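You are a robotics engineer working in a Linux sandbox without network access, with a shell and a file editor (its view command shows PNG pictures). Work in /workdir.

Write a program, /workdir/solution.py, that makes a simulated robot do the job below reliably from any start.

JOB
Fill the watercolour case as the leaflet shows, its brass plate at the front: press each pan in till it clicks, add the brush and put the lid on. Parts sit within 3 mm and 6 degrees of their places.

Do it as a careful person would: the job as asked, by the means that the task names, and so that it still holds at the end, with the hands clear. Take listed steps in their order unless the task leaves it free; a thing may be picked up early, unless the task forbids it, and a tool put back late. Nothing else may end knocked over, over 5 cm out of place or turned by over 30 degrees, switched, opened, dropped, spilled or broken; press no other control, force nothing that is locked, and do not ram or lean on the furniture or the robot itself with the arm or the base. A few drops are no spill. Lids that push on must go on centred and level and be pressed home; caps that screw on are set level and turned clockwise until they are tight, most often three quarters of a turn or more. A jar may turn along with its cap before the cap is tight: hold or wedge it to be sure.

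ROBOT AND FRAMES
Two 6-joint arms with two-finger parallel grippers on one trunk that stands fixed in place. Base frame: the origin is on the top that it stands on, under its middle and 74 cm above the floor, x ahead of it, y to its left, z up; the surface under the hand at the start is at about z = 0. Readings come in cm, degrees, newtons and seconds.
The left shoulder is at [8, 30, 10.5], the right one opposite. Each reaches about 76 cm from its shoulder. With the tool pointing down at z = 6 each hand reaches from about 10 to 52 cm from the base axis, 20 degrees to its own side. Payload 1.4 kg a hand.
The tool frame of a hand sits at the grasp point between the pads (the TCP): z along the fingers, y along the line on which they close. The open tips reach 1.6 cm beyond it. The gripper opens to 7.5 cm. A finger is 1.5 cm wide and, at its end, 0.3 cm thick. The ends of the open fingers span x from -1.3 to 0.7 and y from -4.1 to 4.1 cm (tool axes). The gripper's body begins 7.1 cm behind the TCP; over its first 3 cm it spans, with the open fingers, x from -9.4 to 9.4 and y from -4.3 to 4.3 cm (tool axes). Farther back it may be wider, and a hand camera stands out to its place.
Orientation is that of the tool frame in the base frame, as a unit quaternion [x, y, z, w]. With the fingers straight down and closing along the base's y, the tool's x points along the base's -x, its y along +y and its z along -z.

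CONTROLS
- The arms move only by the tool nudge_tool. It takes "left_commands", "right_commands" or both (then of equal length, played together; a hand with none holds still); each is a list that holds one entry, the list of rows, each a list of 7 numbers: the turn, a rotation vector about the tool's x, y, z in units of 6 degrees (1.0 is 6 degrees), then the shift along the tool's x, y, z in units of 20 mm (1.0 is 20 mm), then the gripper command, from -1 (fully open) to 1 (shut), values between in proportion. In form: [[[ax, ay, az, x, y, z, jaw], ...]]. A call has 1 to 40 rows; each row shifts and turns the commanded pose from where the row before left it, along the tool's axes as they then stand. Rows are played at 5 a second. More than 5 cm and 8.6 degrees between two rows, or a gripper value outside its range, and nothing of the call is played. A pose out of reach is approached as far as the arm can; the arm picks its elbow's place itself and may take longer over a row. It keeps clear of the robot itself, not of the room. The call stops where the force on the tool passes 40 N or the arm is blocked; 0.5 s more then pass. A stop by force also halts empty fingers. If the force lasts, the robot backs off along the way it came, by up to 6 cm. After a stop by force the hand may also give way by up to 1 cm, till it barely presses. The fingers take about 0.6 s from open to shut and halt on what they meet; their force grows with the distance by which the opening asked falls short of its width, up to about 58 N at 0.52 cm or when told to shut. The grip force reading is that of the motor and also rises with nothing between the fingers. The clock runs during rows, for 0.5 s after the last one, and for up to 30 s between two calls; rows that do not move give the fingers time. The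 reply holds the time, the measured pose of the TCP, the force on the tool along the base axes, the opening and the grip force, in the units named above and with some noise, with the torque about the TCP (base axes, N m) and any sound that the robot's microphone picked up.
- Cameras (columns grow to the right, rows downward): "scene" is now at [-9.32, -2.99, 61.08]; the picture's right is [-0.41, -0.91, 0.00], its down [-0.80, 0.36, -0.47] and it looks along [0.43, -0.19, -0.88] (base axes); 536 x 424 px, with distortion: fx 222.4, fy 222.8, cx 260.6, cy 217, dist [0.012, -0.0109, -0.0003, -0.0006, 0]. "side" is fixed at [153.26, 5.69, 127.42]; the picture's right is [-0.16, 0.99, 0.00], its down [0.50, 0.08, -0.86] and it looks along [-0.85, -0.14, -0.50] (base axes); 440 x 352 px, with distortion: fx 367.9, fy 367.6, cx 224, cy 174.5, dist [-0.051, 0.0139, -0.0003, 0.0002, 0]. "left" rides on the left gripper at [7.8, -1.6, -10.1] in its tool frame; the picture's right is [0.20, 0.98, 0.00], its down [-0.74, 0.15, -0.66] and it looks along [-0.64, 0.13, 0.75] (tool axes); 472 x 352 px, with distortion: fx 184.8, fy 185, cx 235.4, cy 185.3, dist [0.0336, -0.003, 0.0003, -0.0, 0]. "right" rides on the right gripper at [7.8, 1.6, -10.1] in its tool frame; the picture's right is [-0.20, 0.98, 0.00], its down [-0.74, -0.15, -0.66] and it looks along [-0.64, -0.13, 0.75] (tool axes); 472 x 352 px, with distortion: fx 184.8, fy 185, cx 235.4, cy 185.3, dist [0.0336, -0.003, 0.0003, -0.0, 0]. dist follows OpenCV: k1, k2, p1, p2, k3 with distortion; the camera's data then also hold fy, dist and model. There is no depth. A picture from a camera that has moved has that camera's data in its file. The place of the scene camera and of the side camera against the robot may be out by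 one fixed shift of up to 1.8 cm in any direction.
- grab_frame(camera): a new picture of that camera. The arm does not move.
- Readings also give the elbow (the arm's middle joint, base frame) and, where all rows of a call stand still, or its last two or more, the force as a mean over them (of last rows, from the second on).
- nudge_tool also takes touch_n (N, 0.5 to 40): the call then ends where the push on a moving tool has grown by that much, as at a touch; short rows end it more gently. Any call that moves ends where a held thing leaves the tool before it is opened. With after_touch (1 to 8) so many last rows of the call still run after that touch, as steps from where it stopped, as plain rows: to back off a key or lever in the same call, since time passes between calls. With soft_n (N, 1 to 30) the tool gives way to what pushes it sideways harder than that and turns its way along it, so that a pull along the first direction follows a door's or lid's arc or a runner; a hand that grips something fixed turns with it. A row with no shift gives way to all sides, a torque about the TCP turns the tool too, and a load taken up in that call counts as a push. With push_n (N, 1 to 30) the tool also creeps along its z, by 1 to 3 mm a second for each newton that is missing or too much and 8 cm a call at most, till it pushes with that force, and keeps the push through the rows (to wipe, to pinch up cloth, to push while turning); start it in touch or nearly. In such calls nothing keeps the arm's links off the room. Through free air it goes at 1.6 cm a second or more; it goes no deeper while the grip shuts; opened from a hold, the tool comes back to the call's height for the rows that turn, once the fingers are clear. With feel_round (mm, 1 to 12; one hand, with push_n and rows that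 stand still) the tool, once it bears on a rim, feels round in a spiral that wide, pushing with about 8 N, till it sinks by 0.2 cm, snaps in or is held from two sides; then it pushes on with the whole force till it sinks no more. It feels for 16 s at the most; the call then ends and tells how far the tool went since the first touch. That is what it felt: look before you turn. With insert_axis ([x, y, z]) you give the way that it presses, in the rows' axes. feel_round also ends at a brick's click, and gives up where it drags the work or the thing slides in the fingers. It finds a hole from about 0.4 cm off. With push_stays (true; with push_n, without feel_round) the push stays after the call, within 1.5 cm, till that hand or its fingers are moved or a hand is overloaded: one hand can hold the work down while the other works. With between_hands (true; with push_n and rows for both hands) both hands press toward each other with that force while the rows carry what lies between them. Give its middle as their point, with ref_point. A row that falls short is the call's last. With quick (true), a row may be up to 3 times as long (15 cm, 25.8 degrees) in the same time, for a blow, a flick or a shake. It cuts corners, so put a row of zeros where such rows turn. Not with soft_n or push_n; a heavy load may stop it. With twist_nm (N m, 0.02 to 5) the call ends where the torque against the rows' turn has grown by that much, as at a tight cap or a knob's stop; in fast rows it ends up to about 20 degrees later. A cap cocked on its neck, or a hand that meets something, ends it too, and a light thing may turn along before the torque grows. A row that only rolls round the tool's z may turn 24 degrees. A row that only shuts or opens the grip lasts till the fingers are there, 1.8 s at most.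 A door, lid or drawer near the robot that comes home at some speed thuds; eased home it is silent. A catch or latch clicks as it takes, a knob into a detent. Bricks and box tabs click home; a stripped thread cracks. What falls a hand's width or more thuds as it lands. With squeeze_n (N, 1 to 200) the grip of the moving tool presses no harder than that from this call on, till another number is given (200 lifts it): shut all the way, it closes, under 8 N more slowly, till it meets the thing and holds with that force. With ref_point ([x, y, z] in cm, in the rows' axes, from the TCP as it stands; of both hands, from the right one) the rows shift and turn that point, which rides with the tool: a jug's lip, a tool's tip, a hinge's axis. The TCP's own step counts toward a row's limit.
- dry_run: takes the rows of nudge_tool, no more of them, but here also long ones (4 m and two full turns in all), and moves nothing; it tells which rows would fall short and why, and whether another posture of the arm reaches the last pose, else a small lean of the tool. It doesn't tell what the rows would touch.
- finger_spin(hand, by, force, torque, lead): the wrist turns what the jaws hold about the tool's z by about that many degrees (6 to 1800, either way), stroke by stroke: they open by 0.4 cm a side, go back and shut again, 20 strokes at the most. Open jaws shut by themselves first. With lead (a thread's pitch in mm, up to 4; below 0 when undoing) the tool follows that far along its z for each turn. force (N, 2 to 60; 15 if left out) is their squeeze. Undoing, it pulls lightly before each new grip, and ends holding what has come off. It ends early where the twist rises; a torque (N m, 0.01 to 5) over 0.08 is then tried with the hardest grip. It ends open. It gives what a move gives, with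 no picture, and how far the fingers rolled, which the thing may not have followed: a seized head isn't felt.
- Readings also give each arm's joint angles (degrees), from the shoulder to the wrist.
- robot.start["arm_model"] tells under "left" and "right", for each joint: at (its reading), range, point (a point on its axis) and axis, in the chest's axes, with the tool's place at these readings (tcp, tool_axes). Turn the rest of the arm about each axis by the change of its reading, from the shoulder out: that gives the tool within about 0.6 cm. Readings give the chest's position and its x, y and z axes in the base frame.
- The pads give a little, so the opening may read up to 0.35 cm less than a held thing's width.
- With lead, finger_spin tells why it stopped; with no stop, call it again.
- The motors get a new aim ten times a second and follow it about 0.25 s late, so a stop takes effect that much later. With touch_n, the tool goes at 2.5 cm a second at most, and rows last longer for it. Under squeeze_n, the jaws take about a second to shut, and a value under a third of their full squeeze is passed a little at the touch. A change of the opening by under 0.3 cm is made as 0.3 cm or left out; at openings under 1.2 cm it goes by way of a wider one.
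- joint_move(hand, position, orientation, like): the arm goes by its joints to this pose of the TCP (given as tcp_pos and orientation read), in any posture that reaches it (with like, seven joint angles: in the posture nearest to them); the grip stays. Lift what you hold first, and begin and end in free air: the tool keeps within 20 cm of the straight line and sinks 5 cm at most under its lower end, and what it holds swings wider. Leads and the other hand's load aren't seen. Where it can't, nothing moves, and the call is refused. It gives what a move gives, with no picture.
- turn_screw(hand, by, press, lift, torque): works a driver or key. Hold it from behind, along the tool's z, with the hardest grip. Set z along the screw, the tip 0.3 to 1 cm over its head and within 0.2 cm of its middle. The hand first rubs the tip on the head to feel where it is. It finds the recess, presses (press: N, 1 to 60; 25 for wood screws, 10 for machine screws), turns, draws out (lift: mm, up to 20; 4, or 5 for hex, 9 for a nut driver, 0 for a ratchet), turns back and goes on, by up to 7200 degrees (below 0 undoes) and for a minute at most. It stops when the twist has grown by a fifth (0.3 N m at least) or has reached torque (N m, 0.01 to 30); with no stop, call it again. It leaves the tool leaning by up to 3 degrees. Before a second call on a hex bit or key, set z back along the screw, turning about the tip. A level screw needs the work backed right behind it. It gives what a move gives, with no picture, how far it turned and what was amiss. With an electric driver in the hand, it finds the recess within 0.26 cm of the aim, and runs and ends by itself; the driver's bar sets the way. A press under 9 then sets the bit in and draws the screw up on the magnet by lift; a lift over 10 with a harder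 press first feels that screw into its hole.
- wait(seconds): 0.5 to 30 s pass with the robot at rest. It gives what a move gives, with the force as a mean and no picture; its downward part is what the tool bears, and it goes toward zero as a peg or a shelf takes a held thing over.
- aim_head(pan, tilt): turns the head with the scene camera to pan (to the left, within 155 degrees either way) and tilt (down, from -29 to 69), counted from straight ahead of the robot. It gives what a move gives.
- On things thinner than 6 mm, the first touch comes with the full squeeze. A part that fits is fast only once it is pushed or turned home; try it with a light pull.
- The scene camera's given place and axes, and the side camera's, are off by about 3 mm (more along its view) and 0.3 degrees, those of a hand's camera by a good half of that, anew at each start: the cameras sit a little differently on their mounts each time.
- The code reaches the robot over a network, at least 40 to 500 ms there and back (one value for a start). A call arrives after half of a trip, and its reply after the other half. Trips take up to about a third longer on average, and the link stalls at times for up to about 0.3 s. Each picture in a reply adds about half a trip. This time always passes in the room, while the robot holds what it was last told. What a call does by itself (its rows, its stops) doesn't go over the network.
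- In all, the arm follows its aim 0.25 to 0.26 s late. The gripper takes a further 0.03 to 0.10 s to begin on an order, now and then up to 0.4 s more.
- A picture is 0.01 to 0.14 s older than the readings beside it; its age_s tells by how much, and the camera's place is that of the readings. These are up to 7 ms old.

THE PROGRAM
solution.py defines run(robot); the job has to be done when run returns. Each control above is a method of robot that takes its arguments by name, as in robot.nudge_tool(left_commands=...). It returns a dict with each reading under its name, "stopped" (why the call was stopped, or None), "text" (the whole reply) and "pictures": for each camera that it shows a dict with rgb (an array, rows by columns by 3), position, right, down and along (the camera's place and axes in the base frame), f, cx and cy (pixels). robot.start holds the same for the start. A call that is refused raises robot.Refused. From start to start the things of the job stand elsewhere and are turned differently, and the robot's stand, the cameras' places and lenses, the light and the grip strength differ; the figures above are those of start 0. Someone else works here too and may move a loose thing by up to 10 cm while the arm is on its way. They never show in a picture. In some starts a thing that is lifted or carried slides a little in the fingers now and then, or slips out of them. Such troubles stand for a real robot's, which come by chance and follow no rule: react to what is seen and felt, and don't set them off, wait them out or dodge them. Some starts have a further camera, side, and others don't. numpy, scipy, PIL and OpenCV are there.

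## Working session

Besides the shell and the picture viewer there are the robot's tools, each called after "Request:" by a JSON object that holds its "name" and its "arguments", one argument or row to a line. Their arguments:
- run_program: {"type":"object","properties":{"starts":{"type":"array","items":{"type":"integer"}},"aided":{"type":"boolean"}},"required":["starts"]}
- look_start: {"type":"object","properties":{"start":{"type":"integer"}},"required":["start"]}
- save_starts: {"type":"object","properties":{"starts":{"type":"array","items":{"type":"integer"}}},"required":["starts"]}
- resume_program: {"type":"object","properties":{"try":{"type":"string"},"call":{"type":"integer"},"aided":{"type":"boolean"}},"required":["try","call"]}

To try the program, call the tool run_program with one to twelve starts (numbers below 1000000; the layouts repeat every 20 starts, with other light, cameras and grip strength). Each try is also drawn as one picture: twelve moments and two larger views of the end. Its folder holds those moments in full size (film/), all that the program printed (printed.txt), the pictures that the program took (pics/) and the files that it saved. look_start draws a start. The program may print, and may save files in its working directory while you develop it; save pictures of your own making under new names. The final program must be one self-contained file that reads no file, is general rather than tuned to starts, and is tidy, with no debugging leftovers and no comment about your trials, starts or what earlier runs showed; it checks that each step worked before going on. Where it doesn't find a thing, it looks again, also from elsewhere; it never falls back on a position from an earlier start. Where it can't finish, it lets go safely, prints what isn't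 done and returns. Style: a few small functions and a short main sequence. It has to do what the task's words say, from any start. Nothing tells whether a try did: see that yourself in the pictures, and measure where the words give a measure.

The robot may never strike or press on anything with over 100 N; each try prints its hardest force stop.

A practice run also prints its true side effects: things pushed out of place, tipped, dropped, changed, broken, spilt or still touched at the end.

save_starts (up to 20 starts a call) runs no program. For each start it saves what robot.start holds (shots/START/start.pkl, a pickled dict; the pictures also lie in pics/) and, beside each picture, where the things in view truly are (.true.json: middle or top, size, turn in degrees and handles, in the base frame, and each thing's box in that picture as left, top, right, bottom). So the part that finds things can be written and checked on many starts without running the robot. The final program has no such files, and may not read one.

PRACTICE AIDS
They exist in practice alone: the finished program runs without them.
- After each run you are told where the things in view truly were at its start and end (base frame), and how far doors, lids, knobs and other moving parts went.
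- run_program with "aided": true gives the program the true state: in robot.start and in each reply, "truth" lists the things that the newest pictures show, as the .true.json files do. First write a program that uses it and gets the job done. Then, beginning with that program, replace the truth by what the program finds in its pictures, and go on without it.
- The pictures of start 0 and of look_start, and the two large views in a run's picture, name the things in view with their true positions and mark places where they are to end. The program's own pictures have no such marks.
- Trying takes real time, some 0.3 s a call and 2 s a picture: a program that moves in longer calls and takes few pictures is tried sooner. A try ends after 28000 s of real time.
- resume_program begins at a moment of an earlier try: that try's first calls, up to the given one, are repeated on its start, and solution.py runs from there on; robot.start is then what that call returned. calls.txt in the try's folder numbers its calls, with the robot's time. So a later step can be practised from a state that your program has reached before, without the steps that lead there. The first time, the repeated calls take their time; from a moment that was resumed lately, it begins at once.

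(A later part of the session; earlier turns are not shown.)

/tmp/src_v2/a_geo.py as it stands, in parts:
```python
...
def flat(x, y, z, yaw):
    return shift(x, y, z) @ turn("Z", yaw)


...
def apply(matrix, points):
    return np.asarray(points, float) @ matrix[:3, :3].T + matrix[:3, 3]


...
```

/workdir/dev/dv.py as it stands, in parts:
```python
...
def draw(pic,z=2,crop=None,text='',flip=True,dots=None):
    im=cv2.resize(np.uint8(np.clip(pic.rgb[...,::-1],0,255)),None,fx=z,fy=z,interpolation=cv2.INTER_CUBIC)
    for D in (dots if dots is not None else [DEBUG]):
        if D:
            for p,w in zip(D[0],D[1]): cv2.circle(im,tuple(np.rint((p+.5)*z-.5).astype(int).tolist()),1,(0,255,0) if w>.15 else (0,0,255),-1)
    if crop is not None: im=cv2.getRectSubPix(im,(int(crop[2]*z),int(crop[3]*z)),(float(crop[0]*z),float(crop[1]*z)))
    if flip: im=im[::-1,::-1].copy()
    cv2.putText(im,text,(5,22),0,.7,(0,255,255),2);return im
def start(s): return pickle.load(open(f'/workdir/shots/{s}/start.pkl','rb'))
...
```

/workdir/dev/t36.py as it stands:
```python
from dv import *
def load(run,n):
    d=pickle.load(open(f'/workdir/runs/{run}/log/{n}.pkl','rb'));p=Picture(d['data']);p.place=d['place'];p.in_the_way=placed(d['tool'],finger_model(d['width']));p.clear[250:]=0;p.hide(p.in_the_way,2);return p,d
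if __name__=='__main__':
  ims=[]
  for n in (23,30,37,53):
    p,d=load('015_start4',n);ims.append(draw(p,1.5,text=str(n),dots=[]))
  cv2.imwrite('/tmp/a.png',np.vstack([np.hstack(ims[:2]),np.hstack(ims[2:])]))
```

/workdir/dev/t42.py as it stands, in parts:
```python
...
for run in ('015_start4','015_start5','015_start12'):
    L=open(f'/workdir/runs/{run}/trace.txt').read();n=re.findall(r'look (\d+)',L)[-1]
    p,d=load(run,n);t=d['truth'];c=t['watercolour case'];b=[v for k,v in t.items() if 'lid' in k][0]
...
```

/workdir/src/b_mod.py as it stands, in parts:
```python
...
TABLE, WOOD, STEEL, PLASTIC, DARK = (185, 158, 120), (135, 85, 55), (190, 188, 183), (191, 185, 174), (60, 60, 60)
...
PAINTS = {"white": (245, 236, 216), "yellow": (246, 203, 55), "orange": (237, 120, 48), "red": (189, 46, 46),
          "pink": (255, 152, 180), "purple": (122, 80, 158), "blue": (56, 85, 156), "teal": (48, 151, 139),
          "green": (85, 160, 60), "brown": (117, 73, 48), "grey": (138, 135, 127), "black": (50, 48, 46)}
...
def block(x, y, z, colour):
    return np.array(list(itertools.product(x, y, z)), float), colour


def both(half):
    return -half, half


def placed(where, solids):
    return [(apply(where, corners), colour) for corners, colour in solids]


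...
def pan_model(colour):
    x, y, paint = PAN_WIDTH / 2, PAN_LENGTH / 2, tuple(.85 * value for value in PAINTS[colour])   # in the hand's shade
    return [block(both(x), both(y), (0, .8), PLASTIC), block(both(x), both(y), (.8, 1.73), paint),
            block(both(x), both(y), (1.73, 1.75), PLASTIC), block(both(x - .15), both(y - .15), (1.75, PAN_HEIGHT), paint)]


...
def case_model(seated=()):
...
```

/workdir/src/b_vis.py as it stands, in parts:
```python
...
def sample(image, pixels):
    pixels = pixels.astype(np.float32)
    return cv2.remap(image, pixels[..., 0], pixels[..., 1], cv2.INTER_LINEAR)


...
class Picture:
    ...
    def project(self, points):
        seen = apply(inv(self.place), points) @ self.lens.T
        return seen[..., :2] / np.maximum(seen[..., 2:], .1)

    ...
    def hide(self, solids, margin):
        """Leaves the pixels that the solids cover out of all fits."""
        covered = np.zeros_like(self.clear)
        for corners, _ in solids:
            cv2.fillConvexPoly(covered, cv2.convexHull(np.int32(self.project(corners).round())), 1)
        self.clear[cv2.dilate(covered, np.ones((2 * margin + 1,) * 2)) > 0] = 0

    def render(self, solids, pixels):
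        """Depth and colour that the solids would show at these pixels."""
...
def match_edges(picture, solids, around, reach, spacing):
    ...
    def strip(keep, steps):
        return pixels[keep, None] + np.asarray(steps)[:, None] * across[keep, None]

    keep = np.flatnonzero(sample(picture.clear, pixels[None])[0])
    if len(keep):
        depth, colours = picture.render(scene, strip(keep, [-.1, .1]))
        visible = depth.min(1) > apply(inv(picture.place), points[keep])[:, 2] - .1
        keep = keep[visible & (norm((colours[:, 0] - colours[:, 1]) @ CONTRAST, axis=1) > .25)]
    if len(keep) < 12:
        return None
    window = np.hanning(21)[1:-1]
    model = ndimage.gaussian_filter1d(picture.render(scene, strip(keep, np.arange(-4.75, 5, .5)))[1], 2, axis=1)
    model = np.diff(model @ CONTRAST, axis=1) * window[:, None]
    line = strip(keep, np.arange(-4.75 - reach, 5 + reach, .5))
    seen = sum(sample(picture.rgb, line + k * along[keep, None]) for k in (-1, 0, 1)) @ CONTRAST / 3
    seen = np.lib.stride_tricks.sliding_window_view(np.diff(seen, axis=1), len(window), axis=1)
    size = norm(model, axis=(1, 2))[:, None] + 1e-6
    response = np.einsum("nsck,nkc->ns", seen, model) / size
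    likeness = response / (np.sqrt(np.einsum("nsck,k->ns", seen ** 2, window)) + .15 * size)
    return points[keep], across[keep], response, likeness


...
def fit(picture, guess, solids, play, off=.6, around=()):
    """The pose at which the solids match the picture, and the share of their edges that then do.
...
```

```bash
cd /workdir && for s in 43 58; do echo == $s; sed -n '/> add_pan [0-9]* white/,$p' runs/019_start$s/trace.txt | sed -n '/> fit_in/,$p' | head -118 | awk '/# miss/{printf " %s",$0;next}{printf "\n%s",$0}' | sed 's/   */ /g; s/off \[.*//; s/right //' | cut -c1-140; done
```

```text
== 43

 # > fit_in 49 [-9.50 3.80 1.20 | 0.0 t0.0]
50 t82.8 n6 p[35.51, 5.43, 7.06] F[3.5, 5.2, -1.1] g4.29 # miss [-0.02 -0.1 -0.93]
51 t85.2 n9 p[41.22, -11.01, 7.68] F[4.4, 1.4, 0.9] g4.29 
 # look 52 [41.48 -10.84 7.68 | -100.0 t165.1] 
 # fit 4 q0.54 [41.29 -10.35 5.24 | -99.4 t9.4] d [ 0.02 -0.05 -0.02 0.02 -0.03 -0.02]
 # fit 18 q0.90 [36.49 -19.38 0.01 | -99.2 t0.3] d [-0.24 0.2 -0.48 -0.1 0.1 0.01]
53 t86.6 n3 p[41.51, -10.83, 6.6] F[0.2, -1.0, -0.2] g4.29 # miss [0.04 0.06 0.33]
 # look 54 [41.75 -10.66 6.59 | -100.3 t164.8] 
 # fit 4 q0.72 [41.59 -10.15 4.17 | -99.8 t9.5] d [ 0.02 0.02 0.01 -0.01 -0. 0.02]
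 # fit 18 q0.90 [36.48 -19.45 -0.06 | -99.2 t0.2] d [-0.1 -0.09 -0.15 0.05 -0.05 -0.07]
55 t88.3 n3 p[41.37, -10.96, 5.92] F[-2.3, -0.7, 0.5] g4.29 # miss [-0.07 -0.02 -0.15]
56 t89.8 n4 p[41.5, -10.82, 5.08] F[-3.5, -0.4, 1.0] g4.29 # miss [0.06 0.12 0.21]
57 t91.0 n3 p[41.56, -10.94, 5.0] F[0.2, 1.6, 0.2] g4.29 # miss [ 0.12 -0. 0.13]
58 t92.2 n3 p[41.42, -10.91, 3.96] F[0.3, 0.0, 0.2] g4.29 # miss [-0.02 0.03 0.09]
59 t93.4 n3 p[41.75, -11.14, 3.83] F[-8.1, -1.4, -1.6] g4.29 # miss [-0.47 0.88 0.2 ]
60 t94.4 n2 p[41.59, -11.11, 3.68] F[-0.2, 1.4, 1.9] g4.29 # miss [-0.28 0.86 0.33]
61 t95.5 n2 p[41.52, -10.72, 3.5] F[-6.5, -2.8, 0.3] g4.29 # miss [-0.03 0.77 0.51]
62 t96.7 n3 p[41.49, -10.66, 3.34] F[3.1, 2.0, 12.9] g4.29 # miss [-0.04 0.32 1.96]
63 t98.0 n4 p[41.53, -10.78, 3.26] F[1.6, 3.4, 17.5] g4.29 # miss [-0. 0.2 3.08]
64 t98.8 n1 p[41.52, -10.76, 3.48] F[0.7, 1.1, 4.6] g4.29 # miss [-0.01 0.02 0.22]
 # truth fit_in white w ([41.6, -10.7, 2.3], -99.0, 2) rel (array([-9.52, 3.86, 2.3 ]), 0.0, 2)
 # < fit_in False
 # > fit_in 64 [-9.50 3.80 1.20 | 0.0 t0.0]
65 t100.6 n6 p[41.47, -10.81, 7.51] F[-0.4, 1.0, -3.3] g4.29 # miss [-0.06 -0.06 -0.42]
66 t102.2 n5 p[41.61, -11.0, 7.82] F[2.4, 2.2, 0.3] g4.29 
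 # look 67 [41.91 -10.81 7.93 | -97.9 t165.3] 
 # fit 4 q0.30 [42.11 -10.72 5.68 | -98.5 t9.2] d [-0.01 0.1 -0.02 0.31 0.02 0.22]
 # fit 18 q0.89 [36.62 -19.43 0.04 | -99.1 t0.2] d [ 0.14 0.16 -0.03 -0.04 0.09 0.07]
68 t103.9 n4 p[41.71, -10.97, 6.41] F[0.2, 0.6, 1.3] g4.29 # miss [-0.01 0.01 0.21]
 # look 69 [41.98 -10.82 6.52 | -97.7 t164.8] 
 # fit 4 q0.45 [42.22 -10.46 4.21 | -98.3 t9.8] d [-0.01 0.28 -0.01 0.06 0. 0.13]
 # fit 18 q0.90 [36.57 -19.49 -0.00 | -98.9 t0.1] d [-0.01 -0.04 -0. 0. -0.04 -0.02]
70 t105.3 n3 p[41.64, -10.89, 6.05] F[-0.3, 0.2, 1.3] g4.29 # miss [-0.07 -0.01 0.09]
71 t106.7 n4 p[41.73, -10.81, 4.84] F[0.2, -0.2, 0.1] g4.29 # miss [0.02 0.07 0.08]
72 t107.9 n3 p[41.75, -10.95, 3.83] F[-1.0, -0.7, 2.9] g4.29 # miss [ 0.04 -0.07 0.07]
73 t109.1 n3 p[41.57, -11.07, 3.8] F[3.9, 3.6, 3.3] g4.29 # miss [0.95 0.6 0.3 ]
74 t110.3 n3 p[41.61, -11.09, 3.95] F[-2.7, 0.1, 3.0] g4.29 # miss [0.66 0.63 0.66]
75 t111.5 n3 p[41.8, -10.83, 3.8] F[-4.7, -3.1, 1.0] g4.29 # miss [0.38 0.54 0.89]
76 t112.7 n3 p[41.79, -10.77, 3.71] F[-2.7, -0.2, 10.4] g4.29 # miss [0.2 0.13 2.4 ]
77 t114.1 n4 p[41.86, -10.82, 3.61] F[-0.2, 2.5, 17.8] g4.29 # miss [0.27 0.08 3.5 ]
78 t114.9 n1 p[41.83, -10.79, 3.78] F[0.5, 1.8, 2.5] g4.29 # miss [-0.03 0.03 0.17]
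 # truth fit_in white w ([42.0, -10.8, 2.6], -99.0, 3) rel (array([-9.48, 4.27, 2.6 ]), 0.0, 3)
 # < fit_in False
79 t115.8 n1 p[41.86, -10.76, 3.64] F[-0.2, 0.7, 1.9] g5.4 
80 t117.7 n6 p[41.95, -10.81, 7.66] F[0.0, 0.3, -0.8] g5.4 # miss [ 0.09 -0.05 -0.3 ]
 # > press_with_fingertips 80 white
81 t119.0 n4 p[41.55, -11.1, 7.08] F[2.1, 1.6, 0.5] g5.4 
 # look 82 [41.81 -10.97 7.12 | -99.1 t167.2] 
 # fit 18 q0.81 [36.57 -19.51 -0.01 | -98.8 t0.1] d [ 0.05 0.02 0.1 0.01 -0. -0.01]
 # fit 4 q0.78 [42.13 -10.84 1.61 | -98.6 t2.5] d [2.43 0.34 0.17 0.08 0.37 0.42]
83 t120.7 n4 p[41.38, -11.19, 5.94] F[2.8, 3.3, 1.8] g2.18 # miss [-0.11 -0.01 0.11]
84 t121.7 n2 p[41.45, -11.18, 5.13] F[3.0, 2.2, 5.3] g2.18 # miss [-0.04 0. 0.5 ]
85 t122.9 n3 p[41.43, -11.18, 5.0] F[1.1, 0.7, 13.5] g2.18 # miss [-0.06 0. 2.57]
86 t124.2 n4 p[41.43, -11.19, 4.91] F[-2.0, 0.0, 19.8] g2.15 # miss [-0.06 -0.01 3.89]
87 t125.0 n1 p[41.4, -11.21, 5.1] F[0.1, 0.5, 4.0] g2.18 # miss [-0.03 -0.02 0.19]
88 t126.6 n5 p[41.46, -11.18, 8.0] F[-0.4, 0.2, -1.6] g2.18 # miss [0.06 0.03 0.04]
 # truth press_with_fingertips white w ([42.0, -10.7, 2.4], -99.0, 8) rel (array([-9.58, 4.25, 2.4 ]), 0.0, 8)
 # TROUBLE add_pan the white pan did not click
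 # truth add_pan white w ([42.0, -10.7, 2.4], -99.0, 8) rel (array([-9.58, 4.25, 2.4 ]), 0.0, 8)
# > let_go 88
# > add_pan 88 white
89 t131.0 n19 p[26.0, -51.83, 10.22] F[2.4, -1.9, 1.5] g2.18 
 # find_case [36.54 -19.54 -0.15 | -99.0 t0.6]
91 t137.4 n18 p[41.12, -10.88, 11.95] F[-0.7, -0.7, -0.7] g2.18 
 # look 92 [41.26 -10.91 11.98 | -151.7 t175.6] 
 # fit 4 q0.58 [43.01 -10.66 1.19 | -96.9 t0.7] d [ 0.59 0.36 3.11 -0.11 0.61 0.29]
 # > bring_pan_near 92 white
 # TROUBLE bring_pan_near the white pan is out of reach
 # truth bring_pan_near white w ([42.0, -10.7, 2.4], -99.0, 8) rel (array([-9.58, 4.25, 2.4 ]), 0.0, 8)
 # TROUBLE add_pan the white pan is out of reach
 # truth add_pan white w ([42.0, -10.7, 2.4], -99.0, 8) rel (array([-9.58, 4.25, 2.4 ]), 0.0, 8)
# > let_go 92
# > add_pan 92 white
93 t142.1 n19 p[25.75, -51.98, 10.62] F[2.6, -1.5, 1.5] g2.18 
 # find_case [36.54 -19.54 -0.15 | -99.0 t0.6]
 # > bring_pan_near 94 white
 # TROUBLE bring_pan_near the white pan is out of reach
 # truth bring_pan_near white w ([42.0, -10.7, 2.4], -99.0, 8) rel (array([-9.58, 4.25, 2.4 ]), 0.0, 8)
 # TROUBLE add_pan the white pan is out of reach
 # truth add_pan white w ([42.0, -10.7, 2.4], -99.0, 8) rel (array([-9.58, 4.25, 2.4 ]), 0.0, 8)
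# > let_go 94
# > add_pan 94 white
 # find_case [36.55 -19.54 -0.16 | -99.0 t0.6]
96 t149.8 n14 p[36.33, -19.17, 11.63] F[-3.4, -1.2, -1.7] g2.18 
 # look 97 [36.49 -19.23 11.62 | -161.1 t179.4] 
 # find_case [36.49 -19.63 -0.06 | -98.6 t0.5]
98 t154.2 n12 p[36.21, -19.83, 8.56] F[3.7, 1.9, 1.4] g2.18 
 # look 99 [36.53 -19.69 8.64 | -100.2 t179.7] 
== 58

 # > fit_in 79 [-9.50 3.80 1.20 | 0.0 t0.0]
80 t152.2 n6 p[25.51, 9.73, 7.48] F[0.4, 1.1, -1.1] g4.31 # miss [ 0. -0.14 -0.85]
81 t154.4 n7 p[30.74, -1.29, 8.41] F[3.1, 3.1, 1.1] g4.31 
 # look 82 [31.45 -0.38 8.13 | -82.9 t165.5] 
 # fit 4 q0.75 [31.11 0.09 5.49 | -82.4 t9.0] d [ 0.02 -0.08 -0.02 -0.06 -0.03 0.02]
 # fit 18 q0.81 [29.02 -9.92 -0.00 | -81.2 t0.2] d [-0.08 0.14 0.14 -0.16 0.16 -0. ]
83 t156.6 n4 p[30.69, -1.08, 6.79] F[-0.4, 0.3, 0.5] g4.31 # miss [ 0.03 -0.04 0.08]
 # look 84 [31.37 -0.21 6.55 | -82.3 t165.2] 
 # fit 4 q0.94 [31.02 0.33 3.85 | -81.7 t9.0] d [-0. -0.19 0. -0.05 0. -0.07]
 # fit 18 q0.83 [28.93 -9.89 -0.01 | -80.9 t0.2] d [-0.17 -0.05 0.22 -0.07 -0.09 -0.01]
85 t158.8 n4 p[30.55, -1.06, 5.43] F[0.5, -0.2, 0.1] g4.31 # miss [-0.01 -0.04 -0.01]
86 t159.9 n2 p[30.55, -1.0, 4.59] F[0.0, 0.2, 1.3] g4.31 # miss [-0.02 0.01 0.15]
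87 t161.4 n3 p[31.12, -1.21, 4.61] F[-6.0, -1.4, -0.5] g4.31 # miss [-0.51 0.58 0.44]
88 t162.5 n2 p[30.93, -1.25, 4.44] F[2.3, 3.4, 2.7] g4.31 # miss [-0.36 0.6 0.57]
89 t163.8 n2 p[30.99, -1.13, 4.44] F[-4.5, -5.1, 2.0] g4.31 # miss [0.12 0.32 0.77]
90 t165.3 n3 p[30.9, -1.06, 4.37] F[0.9, -0.1, 12.4] g4.31 # miss [ 0.2 -0.08 2.29]
91 t166.9 n4 p[30.89, -0.97, 4.24] F[0.4, 0.6, 19.1] g4.31 # miss [0.19 0. 3.37]
92 t167.8 n1 p[30.91, -1.05, 4.34] F[-3.7, -3.9, -0.8] g4.31 # miss [ 0.02 -0.08 0.1 ]
 # truth fit_in white w ([30.6, -0.5, 2.7], -82.0, 1) rel (array([-8.95, 4.25, 2.7 ]), -1.0, 1)
 # < fit_in False
 # > fit_in 92 [-9.50 3.80 1.20 | 0.0 t0.0]
93 t169.8 n6 p[31.0, -1.0, 8.04] F[-0.1, 0.4, -2.8] g4.31 # miss [ 0.11 0.07 -0.28]
94 t171.6 n5 p[30.7, -0.94, 8.39] F[1.4, 3.2, 0.1] g4.31 
 # look 95 [31.38 -0.05 8.27 | -79.4 t165.2] 
 # fit 4 q0.69 [31.54 0.14 5.90 | -80.0 t9.4] d [-0.01 0.41 -0.02 0.38 0.02 0.39]
 # fit 18 q0.84 [29.11 -9.95 0.05 | -81.2 t0.1] d [ 0.21 0. -0.36 0.08 0.12 0.05]
96 t173.7 n4 p[30.88, -0.56, 6.72] F[0.0, 0.8, 0.7] g4.31 # miss [-0.01 0.09 0.34]
 # look 97 [31.52 0.34 6.53 | -79.7 t165.0] 
 # fit 4 q0.76 [31.66 0.82 3.98 | -80.4 t9.0] d [-0.01 -0.87 -0.04 -0.26 -0.02 -0.21]
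 # fit 18 q0.85 [28.97 -9.84 -0.02 | -81.0 t0.1] d [-0.01 -0.09 0.23 -0.14 -0.1 -0.04]
98 t175.7 n3 p[30.73, -0.84, 6.13] F[1.3, 2.8, -0.3] g4.31 # miss [-0.04 -0.02 -0.27]
99 t177.1 n3 p[30.63, -0.82, 5.15] F[1.0, 1.0, 1.5] g4.31 # miss [-0.15 -0. -0.04]
100 t178.3 n2 p[30.74, -0.86, 4.43] F[0.8, 1.5, 1.9] g4.31 # miss [-0.04 -0.05 0.25]
101 t179.7 n3 p[30.5, -1.07, 4.3] F[1.9, 3.2, 1.7] g4.31 # miss [0.5 0.82 0.41]
102 t180.9 n2 p[30.54, -1.61, 4.33] F[-3.0, -2.7, -1.2] g4.31 # miss [0.22 0.23 0.62]
103 t182.1 n2 p[30.66, -1.27, 4.34] F[-3.5, -3.5, 0.2] g4.31 # miss [-0.02 0.06 0.84]
104 t183.5 n3 p[30.56, -1.19, 4.28] F[-2.2, -2.8, 10.1] g4.31 # miss [-0.14 -0.37 2.38]
105 t185.2 n4 p[30.56, -1.16, 4.24] F[-0.1, 0.2, 17.9] g4.31 # miss [-0.15 -0.34 3.54]
106 t186.2 n1 p[30.59, -1.2, 4.36] F[1.1, -0.3, 2.2] g4.31 # miss [ 0.03 -0.04 0.12]
 # truth fit_in white w ([30.3, -0.7, 2.7], -82.0, 1) rel (array([-8.79, 3.92, 2.7 ]), -1.0, 1)
 # < fit_in False
107 t187.4 n1 p[30.56, -1.26, 4.27] F[0.7, 1.0, 1.2] g5.4 
108 t189.4 n6 p[30.55, -1.39, 8.28] F[1.0, -0.9, -1.8] g5.4 # miss [ 0.01 -0.1 -0.05]
 # > press_with_fingertips 108 white
109 t191.0 n4 p[30.7, -1.05, 7.43] F[0.5, 2.1, 1.5] g5.4 
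 # look 110 [31.39 -0.15 7.22 | -81.3 t167.2] 
 # fit 18 q0.78 [29.06 -9.95 -0.00 | -81.1 t0.1] d [-0.08 0.09 -0.13 0.14 0.08 0.01]
 # fit 4 q0.94 [31.28 -0.20 1.03 | -81.0 t0.3] d [ 0.32 0.07 0.17 0.2 -0.1 -0.18]
111 t193.1 n4 p[30.87, -1.2, 6.18] F[1.2, 2.0, 0.8] g2.21 # miss [0.08 0. 0.09]
112 t194.3 n2 p[30.63, -1.09, 5.38] F[1.9, 1.4, 3.6] g2.21 # miss [-0.17 0.11 0.49]
113 t195.9 n3 p[30.79, -1.23, 5.25] F[-2.0, 0.1, 12.5] g2.21 # miss [-0.01 -0.04 2.58]
114 t197.7 n4 p[30.76, -1.21, 5.21] F[-0.1, 0.3, 20.3] g2.21 # miss [-0.04 -0.02 3.96]
115 t198.7 n1 p[30.82, -1.27, 5.35] F[-3.4, -2.8, 0.8] g2.21 # miss [ 0.06 -0.06 0.15]
116 t200.5 n5 p[30.95, -1.31, 8.17] F[0.8, -0.7, -1.6] g2.21 # miss [ 0.15 -0.02 -0.02]
 # truth press_with_fingertips white w ([30.2, -0.5, 2.4], -80.0, 13) rel (array([-9.01, 3.86, 2.4 ]), 1.0, 13)
 # TROUBLE add_pan the white pan did not click
 # truth add_pan white w ([30.2, -0.5, 2.4], -80.0, 13) rel (array([-9.01, 3.86, 2.4 ]), 1.0, 13)
# > let_go 116
# > add_pan 116 white
117 t205.7 n22 p[25.0, -51.26, 11.01] F[1.1, -2.3, 0.3] g2.21 
 # find_case [28.92 -9.96 0.02 | -81.3 t0.1]
119 t213.6 n22 p[30.81, -1.19, 11.99] F[-3.0, -2.9, -1.4] g2.21 
 # look 120 [31.48 -0.46 11.65 | -130.1 t175.6] 
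 # fit 4 q0.57 [31.40 0.31 0.99 | 99.7 t2.0] d [ 0.85 1.76 -0.36 0.66 -0.02 0.09]
 # > take_pan 120 white [-0.17 0.00 2.69 | 180.0 t174.0]
121 t217.1 n11 p[30.97, -0.95, 7.83] F[3.2, 3.2, 0.0] g5.8 
 # look 122 [31.61 -0.06 7.43 | -80.7 t174.6] 
 # fit 4 q0.41 [31.17 -0.04 1.45 | 99.8 t1.8] d [ 1.05 1.41 -0.2 0.02 0.23 0.55]
123 t219.0 n3 p[30.4, -1.14, 6.63] F[2.8, 2.2, 0.5] g5.8 # miss [-0.23 -0.06 -0.28]
 # look 124 [31.01 -0.26 6.27 | -80.3 t174.3] 
 # fit 4 q0.26 [31.16 0.06 1.49 | 99.3 t0.1] d [ 0.06 0.04 -0.52 0.1 -0. 0.04]
 # TROUBLE take_pan the white pan is not where it was
 # TROUBLE add_pan the white pan is not where it was
 # truth add_pan white w ([30.2, -0.5, 2.4], -80.0, 13) rel (array([-9.01, 3.86, 2.4 ]), 1.0, 13)
# > let_go 124
# > add_pan 124 white
125 t221.1 n4 p[30.48, -1.13, 8.34] F[0.0, 0.0, -0.6] g5.8 # miss [ 0.05 0.01 -0.03]
126 t226.3 n22 p[25.42, -51.18, 10.84] F[2.1, -1.7, 1.7] g5.8 
 # find_case [28.90 -9.96 0.05 | -81.3 t0.0]
 # > bring_pan_near 127 white
 # > take_pan 127 white [0.00 0.55 2.60 | 90.0 t160.0]
128 t232.2 left n12 p[52.6, 5.76, 7.07] F[-1.5, 1.4, 0.3] g4.4 
 # look 129 left [52.93 5.52 7.64 | -179.3 t156.1] 
 # fit 4 q0.33 [52.03 5.69 0.63 | 100.5 t0.3] d [-0.31 -0.11 10.54 0.1 -0.15 -0.27]
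 # TROUBLE take_pan the white pan is not where it was
 # TROUBLE bring_pan_near the white pan is not where it was
 # truth bring_pan_near white w ([30.2, -0.5, 2.4], -80.0, 13) rel (array([-9.01, 3.86, 2.4 ]), 1.0, 13)
 # TROUBLE add_pan the white pan is not where it was
```

```bash
cd /workdir/dev && cat > t62.py <<'E'
from t36 import *
import glob,re,collections
def P(l):
    x=re.search(r'q([\d.]+) \[(\S+) (\S+) (\S+) \| (\S+) t(\S+)\]',l);return [float(v) for v in x.groups()]
E=collections.defaultdict(list);clicks=[]
for run in sorted(glob.glob('/workdir/runs/01[89]_start*')):
    L=open(run+'/trace.txt').read().split('\n');col=None;k=0
    for i,l in enumerate(L):
        m=re.search(r'> add_pan \d+ (\w+)',l)
        if m: col=m[1]
        if '> add_brush' in l: break
        if '> fit_in' in l: k=0;i0=i
        m=re.search(r'# look (\d+) right',l)
        if m and '# fit 4 ' in L[i+1] and re.search(r'# fit \d\d q',L[i+2]):
            k+=1
            if k!=2: continue
            d=pickle.load(open(f'{run}/log/{m[1]}.pkl','rb'));a,c=P(L[i+1]),P(L[i+2]);t=d['truth'];tc=t['watercolour case'];tp=t[col+' watercolour pan']
            zax=(d['tool']@d['held'])[:3,2]
            est=apply(inv(flat(c[1],c[2],c[3],c[4])),np.array(a[1:4])+.95*zax);tr=apply(inv(flat(*tc['centre'][:2],0,tc['yaw'])),tp['centre'])
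            E[col].append([*(est-tr),a[0],(inv(d['held']))[2,3]])
        if 'heard: snap' in l:
            F=float(re.search(r'F\[\S+ \S+ (\S+)\]',l)[1]);mz=re.search(r'(\S+?) *\]',L[i+1]);clicks.append((run[-10:],col,F,float(mz[1].strip('[')) if mz else 0))
for c,v in E.items(): v=np.array(v);print(c.ljust(7),len(v),v.mean(0),v.std(0),abs(v[:,:3]-v[:,:3].mean(0)).max(0))
by=collections.defaultdict(list)
for r,c,F,z in clicks: by[r].append('%.0f/%.1f'%(F,z))
for r,v in by.items(): print(r,*v)
E
python3 t62.py; grep -c 'fit_in False' ../runs/01[89]*/trace.txt | tr '\n' ' ' | sed 's/..\/runs\///g; s/.trace.txt//g'; grep -B1 'fit_in False' ../runs/01[89]*/trace.txt | grep -v lid | grep truth | sed 's/..\/runs\///g; s/.trace.txt.*truth fit_in//; s/w (.*rel//'
```

```text
yellow  20 [-0.03 -0.07 -0.04  0.86  2.63] [0.07 0.05 0.05 0.01 0.11] [0.16 0.12 0.09]
white   25 [-0.31 -0.12 -0.17  0.76  2.65] [0.08 0.07 0.1  0.16 0.26] [0.19 0.12 0.23]
orange  19 [-0.04 -0.09 -0.05  0.85  2.61] [0.06 0.05 0.04 0.01 0.1 ] [0.1  0.1  0.09]
purple  23 [-0.07 -0.13 -0.07  0.85  2.71] [0.06 0.05 0.08 0.02 0.16] [0.11 0.13 0.14]
red     24 [-0.08 -0.1  -0.2   0.86  2.73] [0.09 0.05 0.1  0.03 0.16] [0.18 0.14 0.23]
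pink    21 [ 0.   -0.1   0.    0.84  2.69] [0.06 0.04 0.06 0.02 0.16] [0.14 0.07 0.14]
green   17 [-0.05 -0.11 -0.    0.84  2.68] [0.09 0.04 0.06 0.03 0.15] [0.19 0.07 0.16]
blue    18 [-0.03 -0.09  0.01  0.83  2.69] [0.09 0.08 0.08 0.02 0.11] [0.21 0.16 0.2 ]
teal    18 [-0.03 -0.08  0.04  0.83  2.66] [0.06 0.05 0.07 0.03 0.06] [0.12 0.08 0.14]
black   19 [-0.09 -0.08 -0.08  0.85  2.71] [0.06 0.04 0.12 0.03 0.14] [0.13 0.12 0.23]
grey    17 [-0.05 -0.07  0.01  0.82  2.77] [0.07 0.04 0.07 0.02 0.13] [0.13 0.1  0.21]
brown   17 [-0.09 -0.07 -0.13  0.85  2.76] [0.08 0.05 0.11 0.03 0.09] [0.16 0.1  0.29]
018_start0 14/2.1 16/2.3 16/2.1 19/2.1 16/2.0 19/2.1 18/2.1 25/3.3 17/2.2 24/2.0 23/2.1 22/2.1
018_start1 17/2.0 21/2.9 16/2.0 20/1.9 19/2.0 18/1.9 24/2.0 20/2.0 23/2.1 27/1.9 28/2.0 23/1.9
18_start10 19/3.2 17/3.1 19/3.1 19/2.4 18/2.3 18/2.2 21/3.1 16/2.1 15/2.0 19/1.9 22/2.1 20/2.0
18_start12 18/2.1 15/1.9 18/2.0 19/2.0 18/2.0 19/2.1 23/2.1 24/2.1 24/2.1 34/2.9 24/2.0 24/2.1
18_start14 18/2.0 15/1.8 21/2.1 22/2.0 22/2.1 20/2.0 21/2.0 23/2.0 24/2.0 24/1.9 24/1.9 26/1.9
18_start16 19/2.1 23/2.9 18/2.1 27/3.0 19/2.1 20/2.0 25/2.0 23/2.0
18_start18 20/3.4 20/3.7 19/3.3 24/3.2 17/2.1 14/1.9
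018_start2 14/2.0 22/3.0 19/2.0 29/2.8 23/2.1 17/2.0 24/3.1 22/2.0 20/2.1 25/1.8 23/2.0 23/2.0
19_start43 16/3.3
19_start44 23/3.2 19/3.1 15/2.0 17/1.9 16/2.3 24/3.0 24/3.0 22/2.1 16/2.1 27/2.2 25/2.2 32/2.9
19_start45 23/3.3 20/3.0 16/2.1 22/2.3 20/2.3 19/2.3 22/2.0 18/2.1 23/2.4 27/2.2 27/2.1 3/0.4
19_start46 21/3.2 18/3.0 16/2.1 14/2.0 19/2.1 16/1.8 21/2.1 24/3.1 18/2.1 25/2.0 24/2.0 27/2.8
19_start47 18/2.1 14/1.9 19/2.1 28/3.2 29/3.2 20/2.1 22/2.1 23/2.1 24/2.1 24/1.9 24/1.9 23/2.0
19_start48 14/2.0 18/2.9 16/2.0 18/2.2 17/2.0 15/1.8 21/2.0 17/1.9 20/2.1 30/2.8 20/1.9 31/2.8
19_start49 22/3.2 16/2.9 16/2.0 22/2.3 2/0.2 22/2.3 18/2.0 22/2.0 16/2.0 35/2.9 23/2.1 31/2.7
19_start50 20/3.1 18/2.9 22/3.2 16/1.9 17/2.0 14/1.9 21/3.1 16/2.0 17/2.2 21/1.9 30/3.0 19/1.9
19_start51 20/3.2 14/2.3 22/3.2 15/2.0 15/1.9 18/2.1 23/3.1 17/2.1 24/3.3 22/2.0 20/2.1 19/2.0
19_start53 24/3.3 21/3.1 18/2.1 19/2.0 20/2.1 18/2.0 16/2.1 19/2.2 22/2.2 25/2.1 25/2.1 22/2.0
19_start56 17/2.0 17/1.8 18/2.1 21/2.0 19/2.1 18/2.0 24/1.9 20/2.1 26/2.0 38/3.0 26/1.9 25/1.9
19_start58 20/3.3
018_start0:3 018_start1:1 018_start10:6 018_start12:2 018_start14:1 018_start16:0 018_start18:3 018_start2:1 019_start43:2 019_start44:5 019_start45:14 019_start46:3 019_start47:5 019_start48:4 019_start49:6 019_start50:1 019_start51:3 019_start53:1 019_start56:1 019_start58:2 018_start0 white  (array([-9.51,  3.81,  2.3 ]), 0.0, 3)
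018_start0 white  (array([-9.51,  3.81,  2.3 ]), 0.0, 3)
018_start10 purple  (array([9.55, 3.88, 2.3 ]), 0.0, 3)
018_start10 purple  (array([9.55, 3.88, 2.3 ]), 0.0, 3)
018_start10 red  (array([1.94, 3.84, 2.3 ]), 0.0, 3)
018_start10 red  (array([1.94, 3.84, 2.3 ]), 0.0, 3)
018_start10 black  (array([ 9.48, -3.75,  2.3 ]), 0.0, 3)
018_start12 orange  (array([-2.03,  3.83,  2.6 ]), 0.0, 4)
018_start18 white  (array([-9.55,  3.79,  2.3 ]), 0.0, 2)
018_start18 white  (array([-9.55,  3.79,  2.3 ]), 0.0, 1)
018_start18 red  (array([1.76, 3.83, 2.3 ]), 0.0, 2)
019_start43 white  (array([-9.52,  3.86,  2.3 ]), 0.0, 2)
019_start43 white  (array([-9.48,  4.27,  2.6 ]), 0.0, 3)
019_start44 black  (array([ 9.52, -3.7 ,  2.3 ]), 0.0, 3)
019_start44 black  (array([ 9.52, -3.7 ,  2.3 ]), 0.0, 3)
019_start44 brown  (array([ 1.91, -3.7 ,  2.3 ]), 0.0, 3)
019_start44 brown  (array([ 1.91, -3.7 ,  2.3 ]), 0.0, 3)
019_start45 purple  (array([9.43, 3.87, 2.3 ]), 1.0, 4)
019_start45 purple  (array([9.43, 3.87, 2.3 ]), 0.0, 4)
019_start45 pink  (array([5.63, 3.9 , 2.3 ]), 0.0, 3)
019_start45 pink  (array([5.63, 3.9 , 2.3 ]), 0.0, 3)
019_start45 red  (array([1.83, 3.83, 2.3 ]), 1.0, 3)
019_start45 red  (array([1.83, 3.83, 2.3 ]), 0.0, 3)
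019_start45 blue  (array([-9.84, -3.77,  2.7 ]), 0.0, 2)
019_start45 teal  (array([-6.03, -3.81,  2.8 ]), 0.0, 3)
019_start45 teal  (array([-5.73, -3.8 ,  2.3 ]), 0.0, 3)
019_start45 black  (array([ 9.47, -3.74,  2.3 ]), 0.0, 3)
019_start45 black  (array([ 9.47, -3.74,  2.3 ]), 0.0, 4)
019_start45 grey  (array([ 5.67, -3.7 ,  2.3 ]), 1.0, 3)
019_start45 grey  (array([ 5.67, -3.7 ,  2.3 ]), 0.0, 4)
019_start46 pink  (array([5.7, 3.9, 2.3]), 0.0, 3)
019_start46 red  (array([1.9, 3.9, 2.3]), 0.0, 3)
019_start47 purple  (array([9.41, 3.92, 2.3 ]), -180.0, 3)
019_start47 purple  (array([9.41, 3.92, 2.3 ]), -180.0, 3)
019_start47 red  (array([1.85, 3.9 , 2.3 ]), 1.0, 3)
019_start47 red  (array([1.85, 3.9 , 2.3 ]), 0.0, 3)
019_start48 purple  (array([9.5, 3.9, 2.3]), 0.0, 4)
019_start48 purple  (array([9.5, 3.9, 2.3]), 0.0, 3)
019_start48 pink  (array([5.7, 3.9, 2.3]), 0.0, 3)
019_start49 purple  (array([9.54, 3.97, 2.3 ]), 0.0, 3)
019_start49 purple  (array([9.54, 3.97, 2.3 ]), 0.0, 3)
019_start49 red  (array([1.97, 3.91, 2.3 ]), 0.0, 3)
019_start49 red  (array([1.88, 3.9 , 2.3 ]), 0.0, 3)
019_start49 teal  (array([-5.95, -3.66,  2.7 ]), 0.0, 1)
019_start51 white  (array([-9.53,  3.87,  2.3 ]), 0.0, 3)
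019_start51 white  (array([-9.53,  3.87,  2.3 ]), 0.0, 3)
019_start58 white  (array([-8.95,  4.25,  2.7 ]), -1.0, 1)
019_start58 white  (array([-8.79,  3.92,  2.7 ]), -1.0, 1)
```

```bash
cd /workdir/dev && grep -A22 'add_pan [0-9]* red' ../runs/019_start58/trace.txt | head -0; cat > t63.py <<'E'
from t36 import *
import re
ims=[]
def second(run,col):
    t=open(f'/workdir/runs/{run}/trace.txt').read();t=t[re.search(r'> add_pan \d+ '+col,t).start():];t=t[t.index('> fit_in'):]
    return int(re.findall(r'# look (\d+)',t)[1])
for run,col in (('019_start58','white'),('019_start43','white'),('019_start46','white'),('019_start46','red'),('019_start46','yellow'),('019_start46','brown')):
    p,d=load(run,second(run,col));T,q=fit(p,d['tool']@d['held'],pan_model(col),(.3,2,.3,.3,.05,.2),.5,placed(d['case'],case_model(d['seated'])))
    c=p.project(apply(T,[0,0,1]));ims.append(np.vstack([draw(p,6,crop=(*c,95,70),text='%s %.2f'%(col,q)),draw(p,6,crop=(*c,95,70),dots=[])]))
cv2.imwrite('/tmp/a.png',np.vstack([np.hstack(ims[:3]),np.hstack(ims[3:])[:420]]))
E
python3 t63.py
```

```text
(no output)
```

View /tmp/a.png

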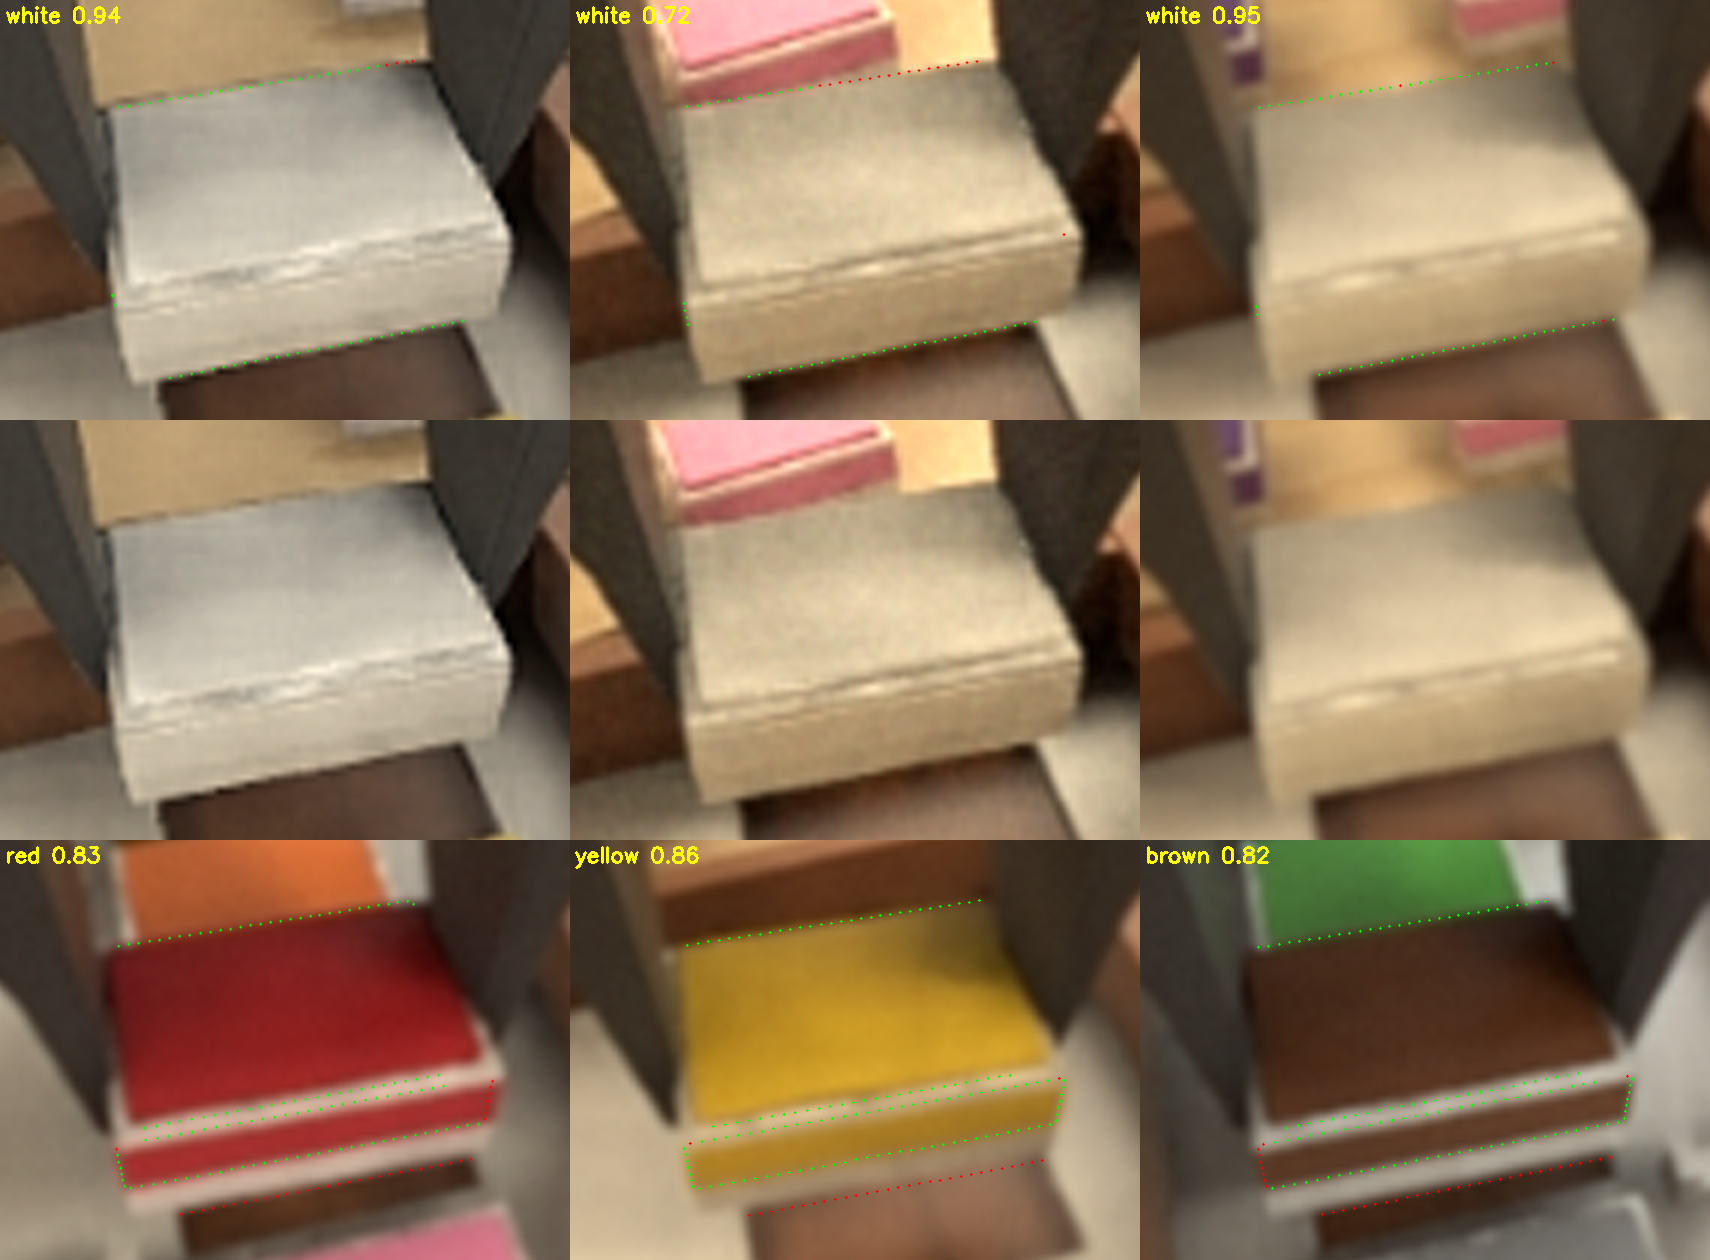

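```bash
cd /workdir/dev && cat > t64.py <<'E'
from t36 import *
import glob,re,collections,dv
def P(l):
    x=re.search(r'q([\d.]+) \[(\S+) (\S+) (\S+) \| (\S+) t(\S+)\]',l);return [float(v) for v in x.groups()]
items=[]
for run in sorted(glob.glob('/workdir/runs/019_start*')):
    L=open(run+'/trace.txt').read().split('\n');col=None;k=0;seen=set()
    for i,l in enumerate(L):
        m=re.search(r'> add_pan \d+ (\w+)',l)
        if m: col=m[1]
        if '> add_brush' in l: break
        if '> fit_in' in l: k=0
        m=re.search(r'# look (\d+) right',l)
        if m and '# fit 4 ' in L[i+1] and re.search(r'# fit \d\d q',L[i+2]):
            k+=1
            if k!=2 or col in seen: continue
            seen.add(col);p,d=load(run.split('/')[-1],int(m[1]));t=d['truth'];tc=t['watercolour case'];tp=t[col+' watercolour pan']
            p2,_=load(run.split('/')[-1],int(m[1]));p2.hide(placed(d['tool']@d['held'],pan_model(col)),2)
            C,_=fit(p2,d['case'],case_model(d['seated']),(2,2,2,1,1,1),1)
            items.append((p,d,col,C,apply(inv(flat(*tc['centre'][:2],0,tc['yaw'])),tp['centre'])))
def model(colour,b=0,h0=.8,h1=1.73,ins=.15,top=1.9,z0=0):
    x, y, paint = 1.5,2.2, tuple(.85 * value for value in PAINTS[colour])
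    return [block(both(x-b), both(y-b), (z0, h0), PLASTIC), block(both(x), both(y), (h0, h1), paint),
            block(both(x), both(y), (h1, h1+.02), PLASTIC), block(both(x - ins), both(y - ins), (h1+.02, top), paint)]
def ev(F=fit,play=(.3,2,.3,.3,.05,.2),**g):
    E=collections.defaultdict(list)
    for p,d,col,C,tr in items:
        T=d['tool']@d['held']
        for _ in range(2): T,q=F(p,T,model(col,**g),play,.5,placed(C,case_model(d['seated'])))
        E[col].append([*(apply(inv(C)@T,[0,0,.95])-tr),q])
    A=np.vstack(list(E.values()));print(g,'mean',A.mean(0),'std',A.std(0)[:3],'\n   ',' '.join('%s %.2f/%.2f'%(c[:3],*np.mean(E[c],0)[[0,2]]) for c in PAINTS),flush=True)
if __name__=='__main__':
    for g in ({},{'b':.15},{'b':.25},{'z0':.2},{'z0':.3}): ev(**g)
    src=open('/workdir/src/b_vis.py').read()
    for gm in (1.5,2.2):
        G=dict(vars(dv));s=src.replace('picture.render(scene, strip(keep, np.arange(-4.75, 5, .5)))[1], 2','lin(picture.render(scene, strip(keep, np.arange(-4.75, 5, .5)))[1]), 2').replace('sum(sample(picture.rgb, line + k * along[keep, None]) for','sum(lin(sample(picture.rgb, line + k * along[keep, None])) for')
        G['lin']=lambda c,gm=gm:170/gm*(np.maximum(c,0)/170)**gm;exec(s,G);print(gm);ev(G['fit'],b=.2)
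E
time python3 t64.py
```

```text
{} mean [-0.08 -0.1  -0.09  0.84] std [0.13 0.06 0.11] 
    whi -0.38/-0.22 yel -0.03/-0.04 ora -0.04/-0.05 red -0.10/-0.24 pin 0.00/0.01 pur -0.05/-0.14 blu -0.07/-0.07 tea 0.01/0.04 gre -0.07/-0.02 bro -0.08/-0.16 gre -0.02/-0.02 bla -0.05/-0.13
{'b': 0.15} mean [-0.01 -0.09 -0.01  0.94] std [0.07 0.05 0.07] 
    whi -0.01/0.01 yel 0.01/-0.01 ora -0.02/-0.04 red -0.02/-0.12 pin 0.05/0.07 pur 0.04/-0.01 blu -0.07/-0.07 tea -0.02/0.02 gre -0.07/-0.02 bro 0.00/-0.04 gre 0.03/0.06 bla 0.01/-0.04
{'b': 0.25} mean [ 0.09 -0.1   0.08  0.93] std [0.09 0.05 0.09] 
    whi 0.18/0.10 yel 0.12/0.07 ora 0.06/0.02 red 0.04/-0.04 pin 0.16/0.20 pur 0.13/0.11 blu 0.04/0.01 tea -0.01/0.03 gre 0.02/0.03 bro 0.09/0.09 gre 0.16/0.21 bla 0.08/0.06
{'z0': 0.2} mean [-0.03 -0.09 -0.04  0.95] std [0.07 0.06 0.08] 
    whi -0.04/-0.02 yel -0.02/-0.03 ora -0.05/-0.05 red -0.06/-0.18 pin 0.02/0.03 pur -0.00/-0.07 blu -0.07/-0.07 tea -0.01/0.02 gre -0.06/-0.02 bro -0.04/-0.09 gre 0.00/0.02 bla -0.02/-0.08
{'z0': 0.3} mean [ 0.03 -0.1   0.01  0.95] std [0.07 0.05 0.08] 
    whi 0.09/0.05 yel 0.04/0.01 ora 0.00/-0.02 red -0.02/-0.11 pin 0.09/0.11 pur 0.06/0.01 blu -0.01/-0.03 tea 0.01/0.04 gre -0.03/0.00 bro 0.02/-0.01 gre 0.08/0.12 bla 0.02/-0.02
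1.5
{'b': 0.2} mean [ 0.07 -0.09  0.06  0.94] std [0.06 0.05 0.05] 
    whi 0.06/0.04 yel 0.10/0.05 ora 0.07/0.04 red 0.07/0.04 pin 0.08/0.09 pur 0.10/0.08 blu 0.03/0.02 tea 0.06/0.06 gre 0.04/0.05 bro 0.07/0.08 gre 0.07/0.11 bla 0.06/0.06
2.2
{'b': 0.2} mean [ 0.08 -0.09  0.08  0.91] std [0.07 0.05 0.06] 
    whi -0.01/-0.01 yel 0.12/0.06 ora 0.11/0.07 red 0.12/0.11 pin 0.06/0.06 pur 0.11/0.11 blu 0.07/0.06 tea 0.09/0.08 gre 0.09/0.10 bro 0.08/0.13 gre 0.05/0.09 bla 0.08/0.11
real	0m55.232s
user	1m4.686s
sys	0m0.504s
```

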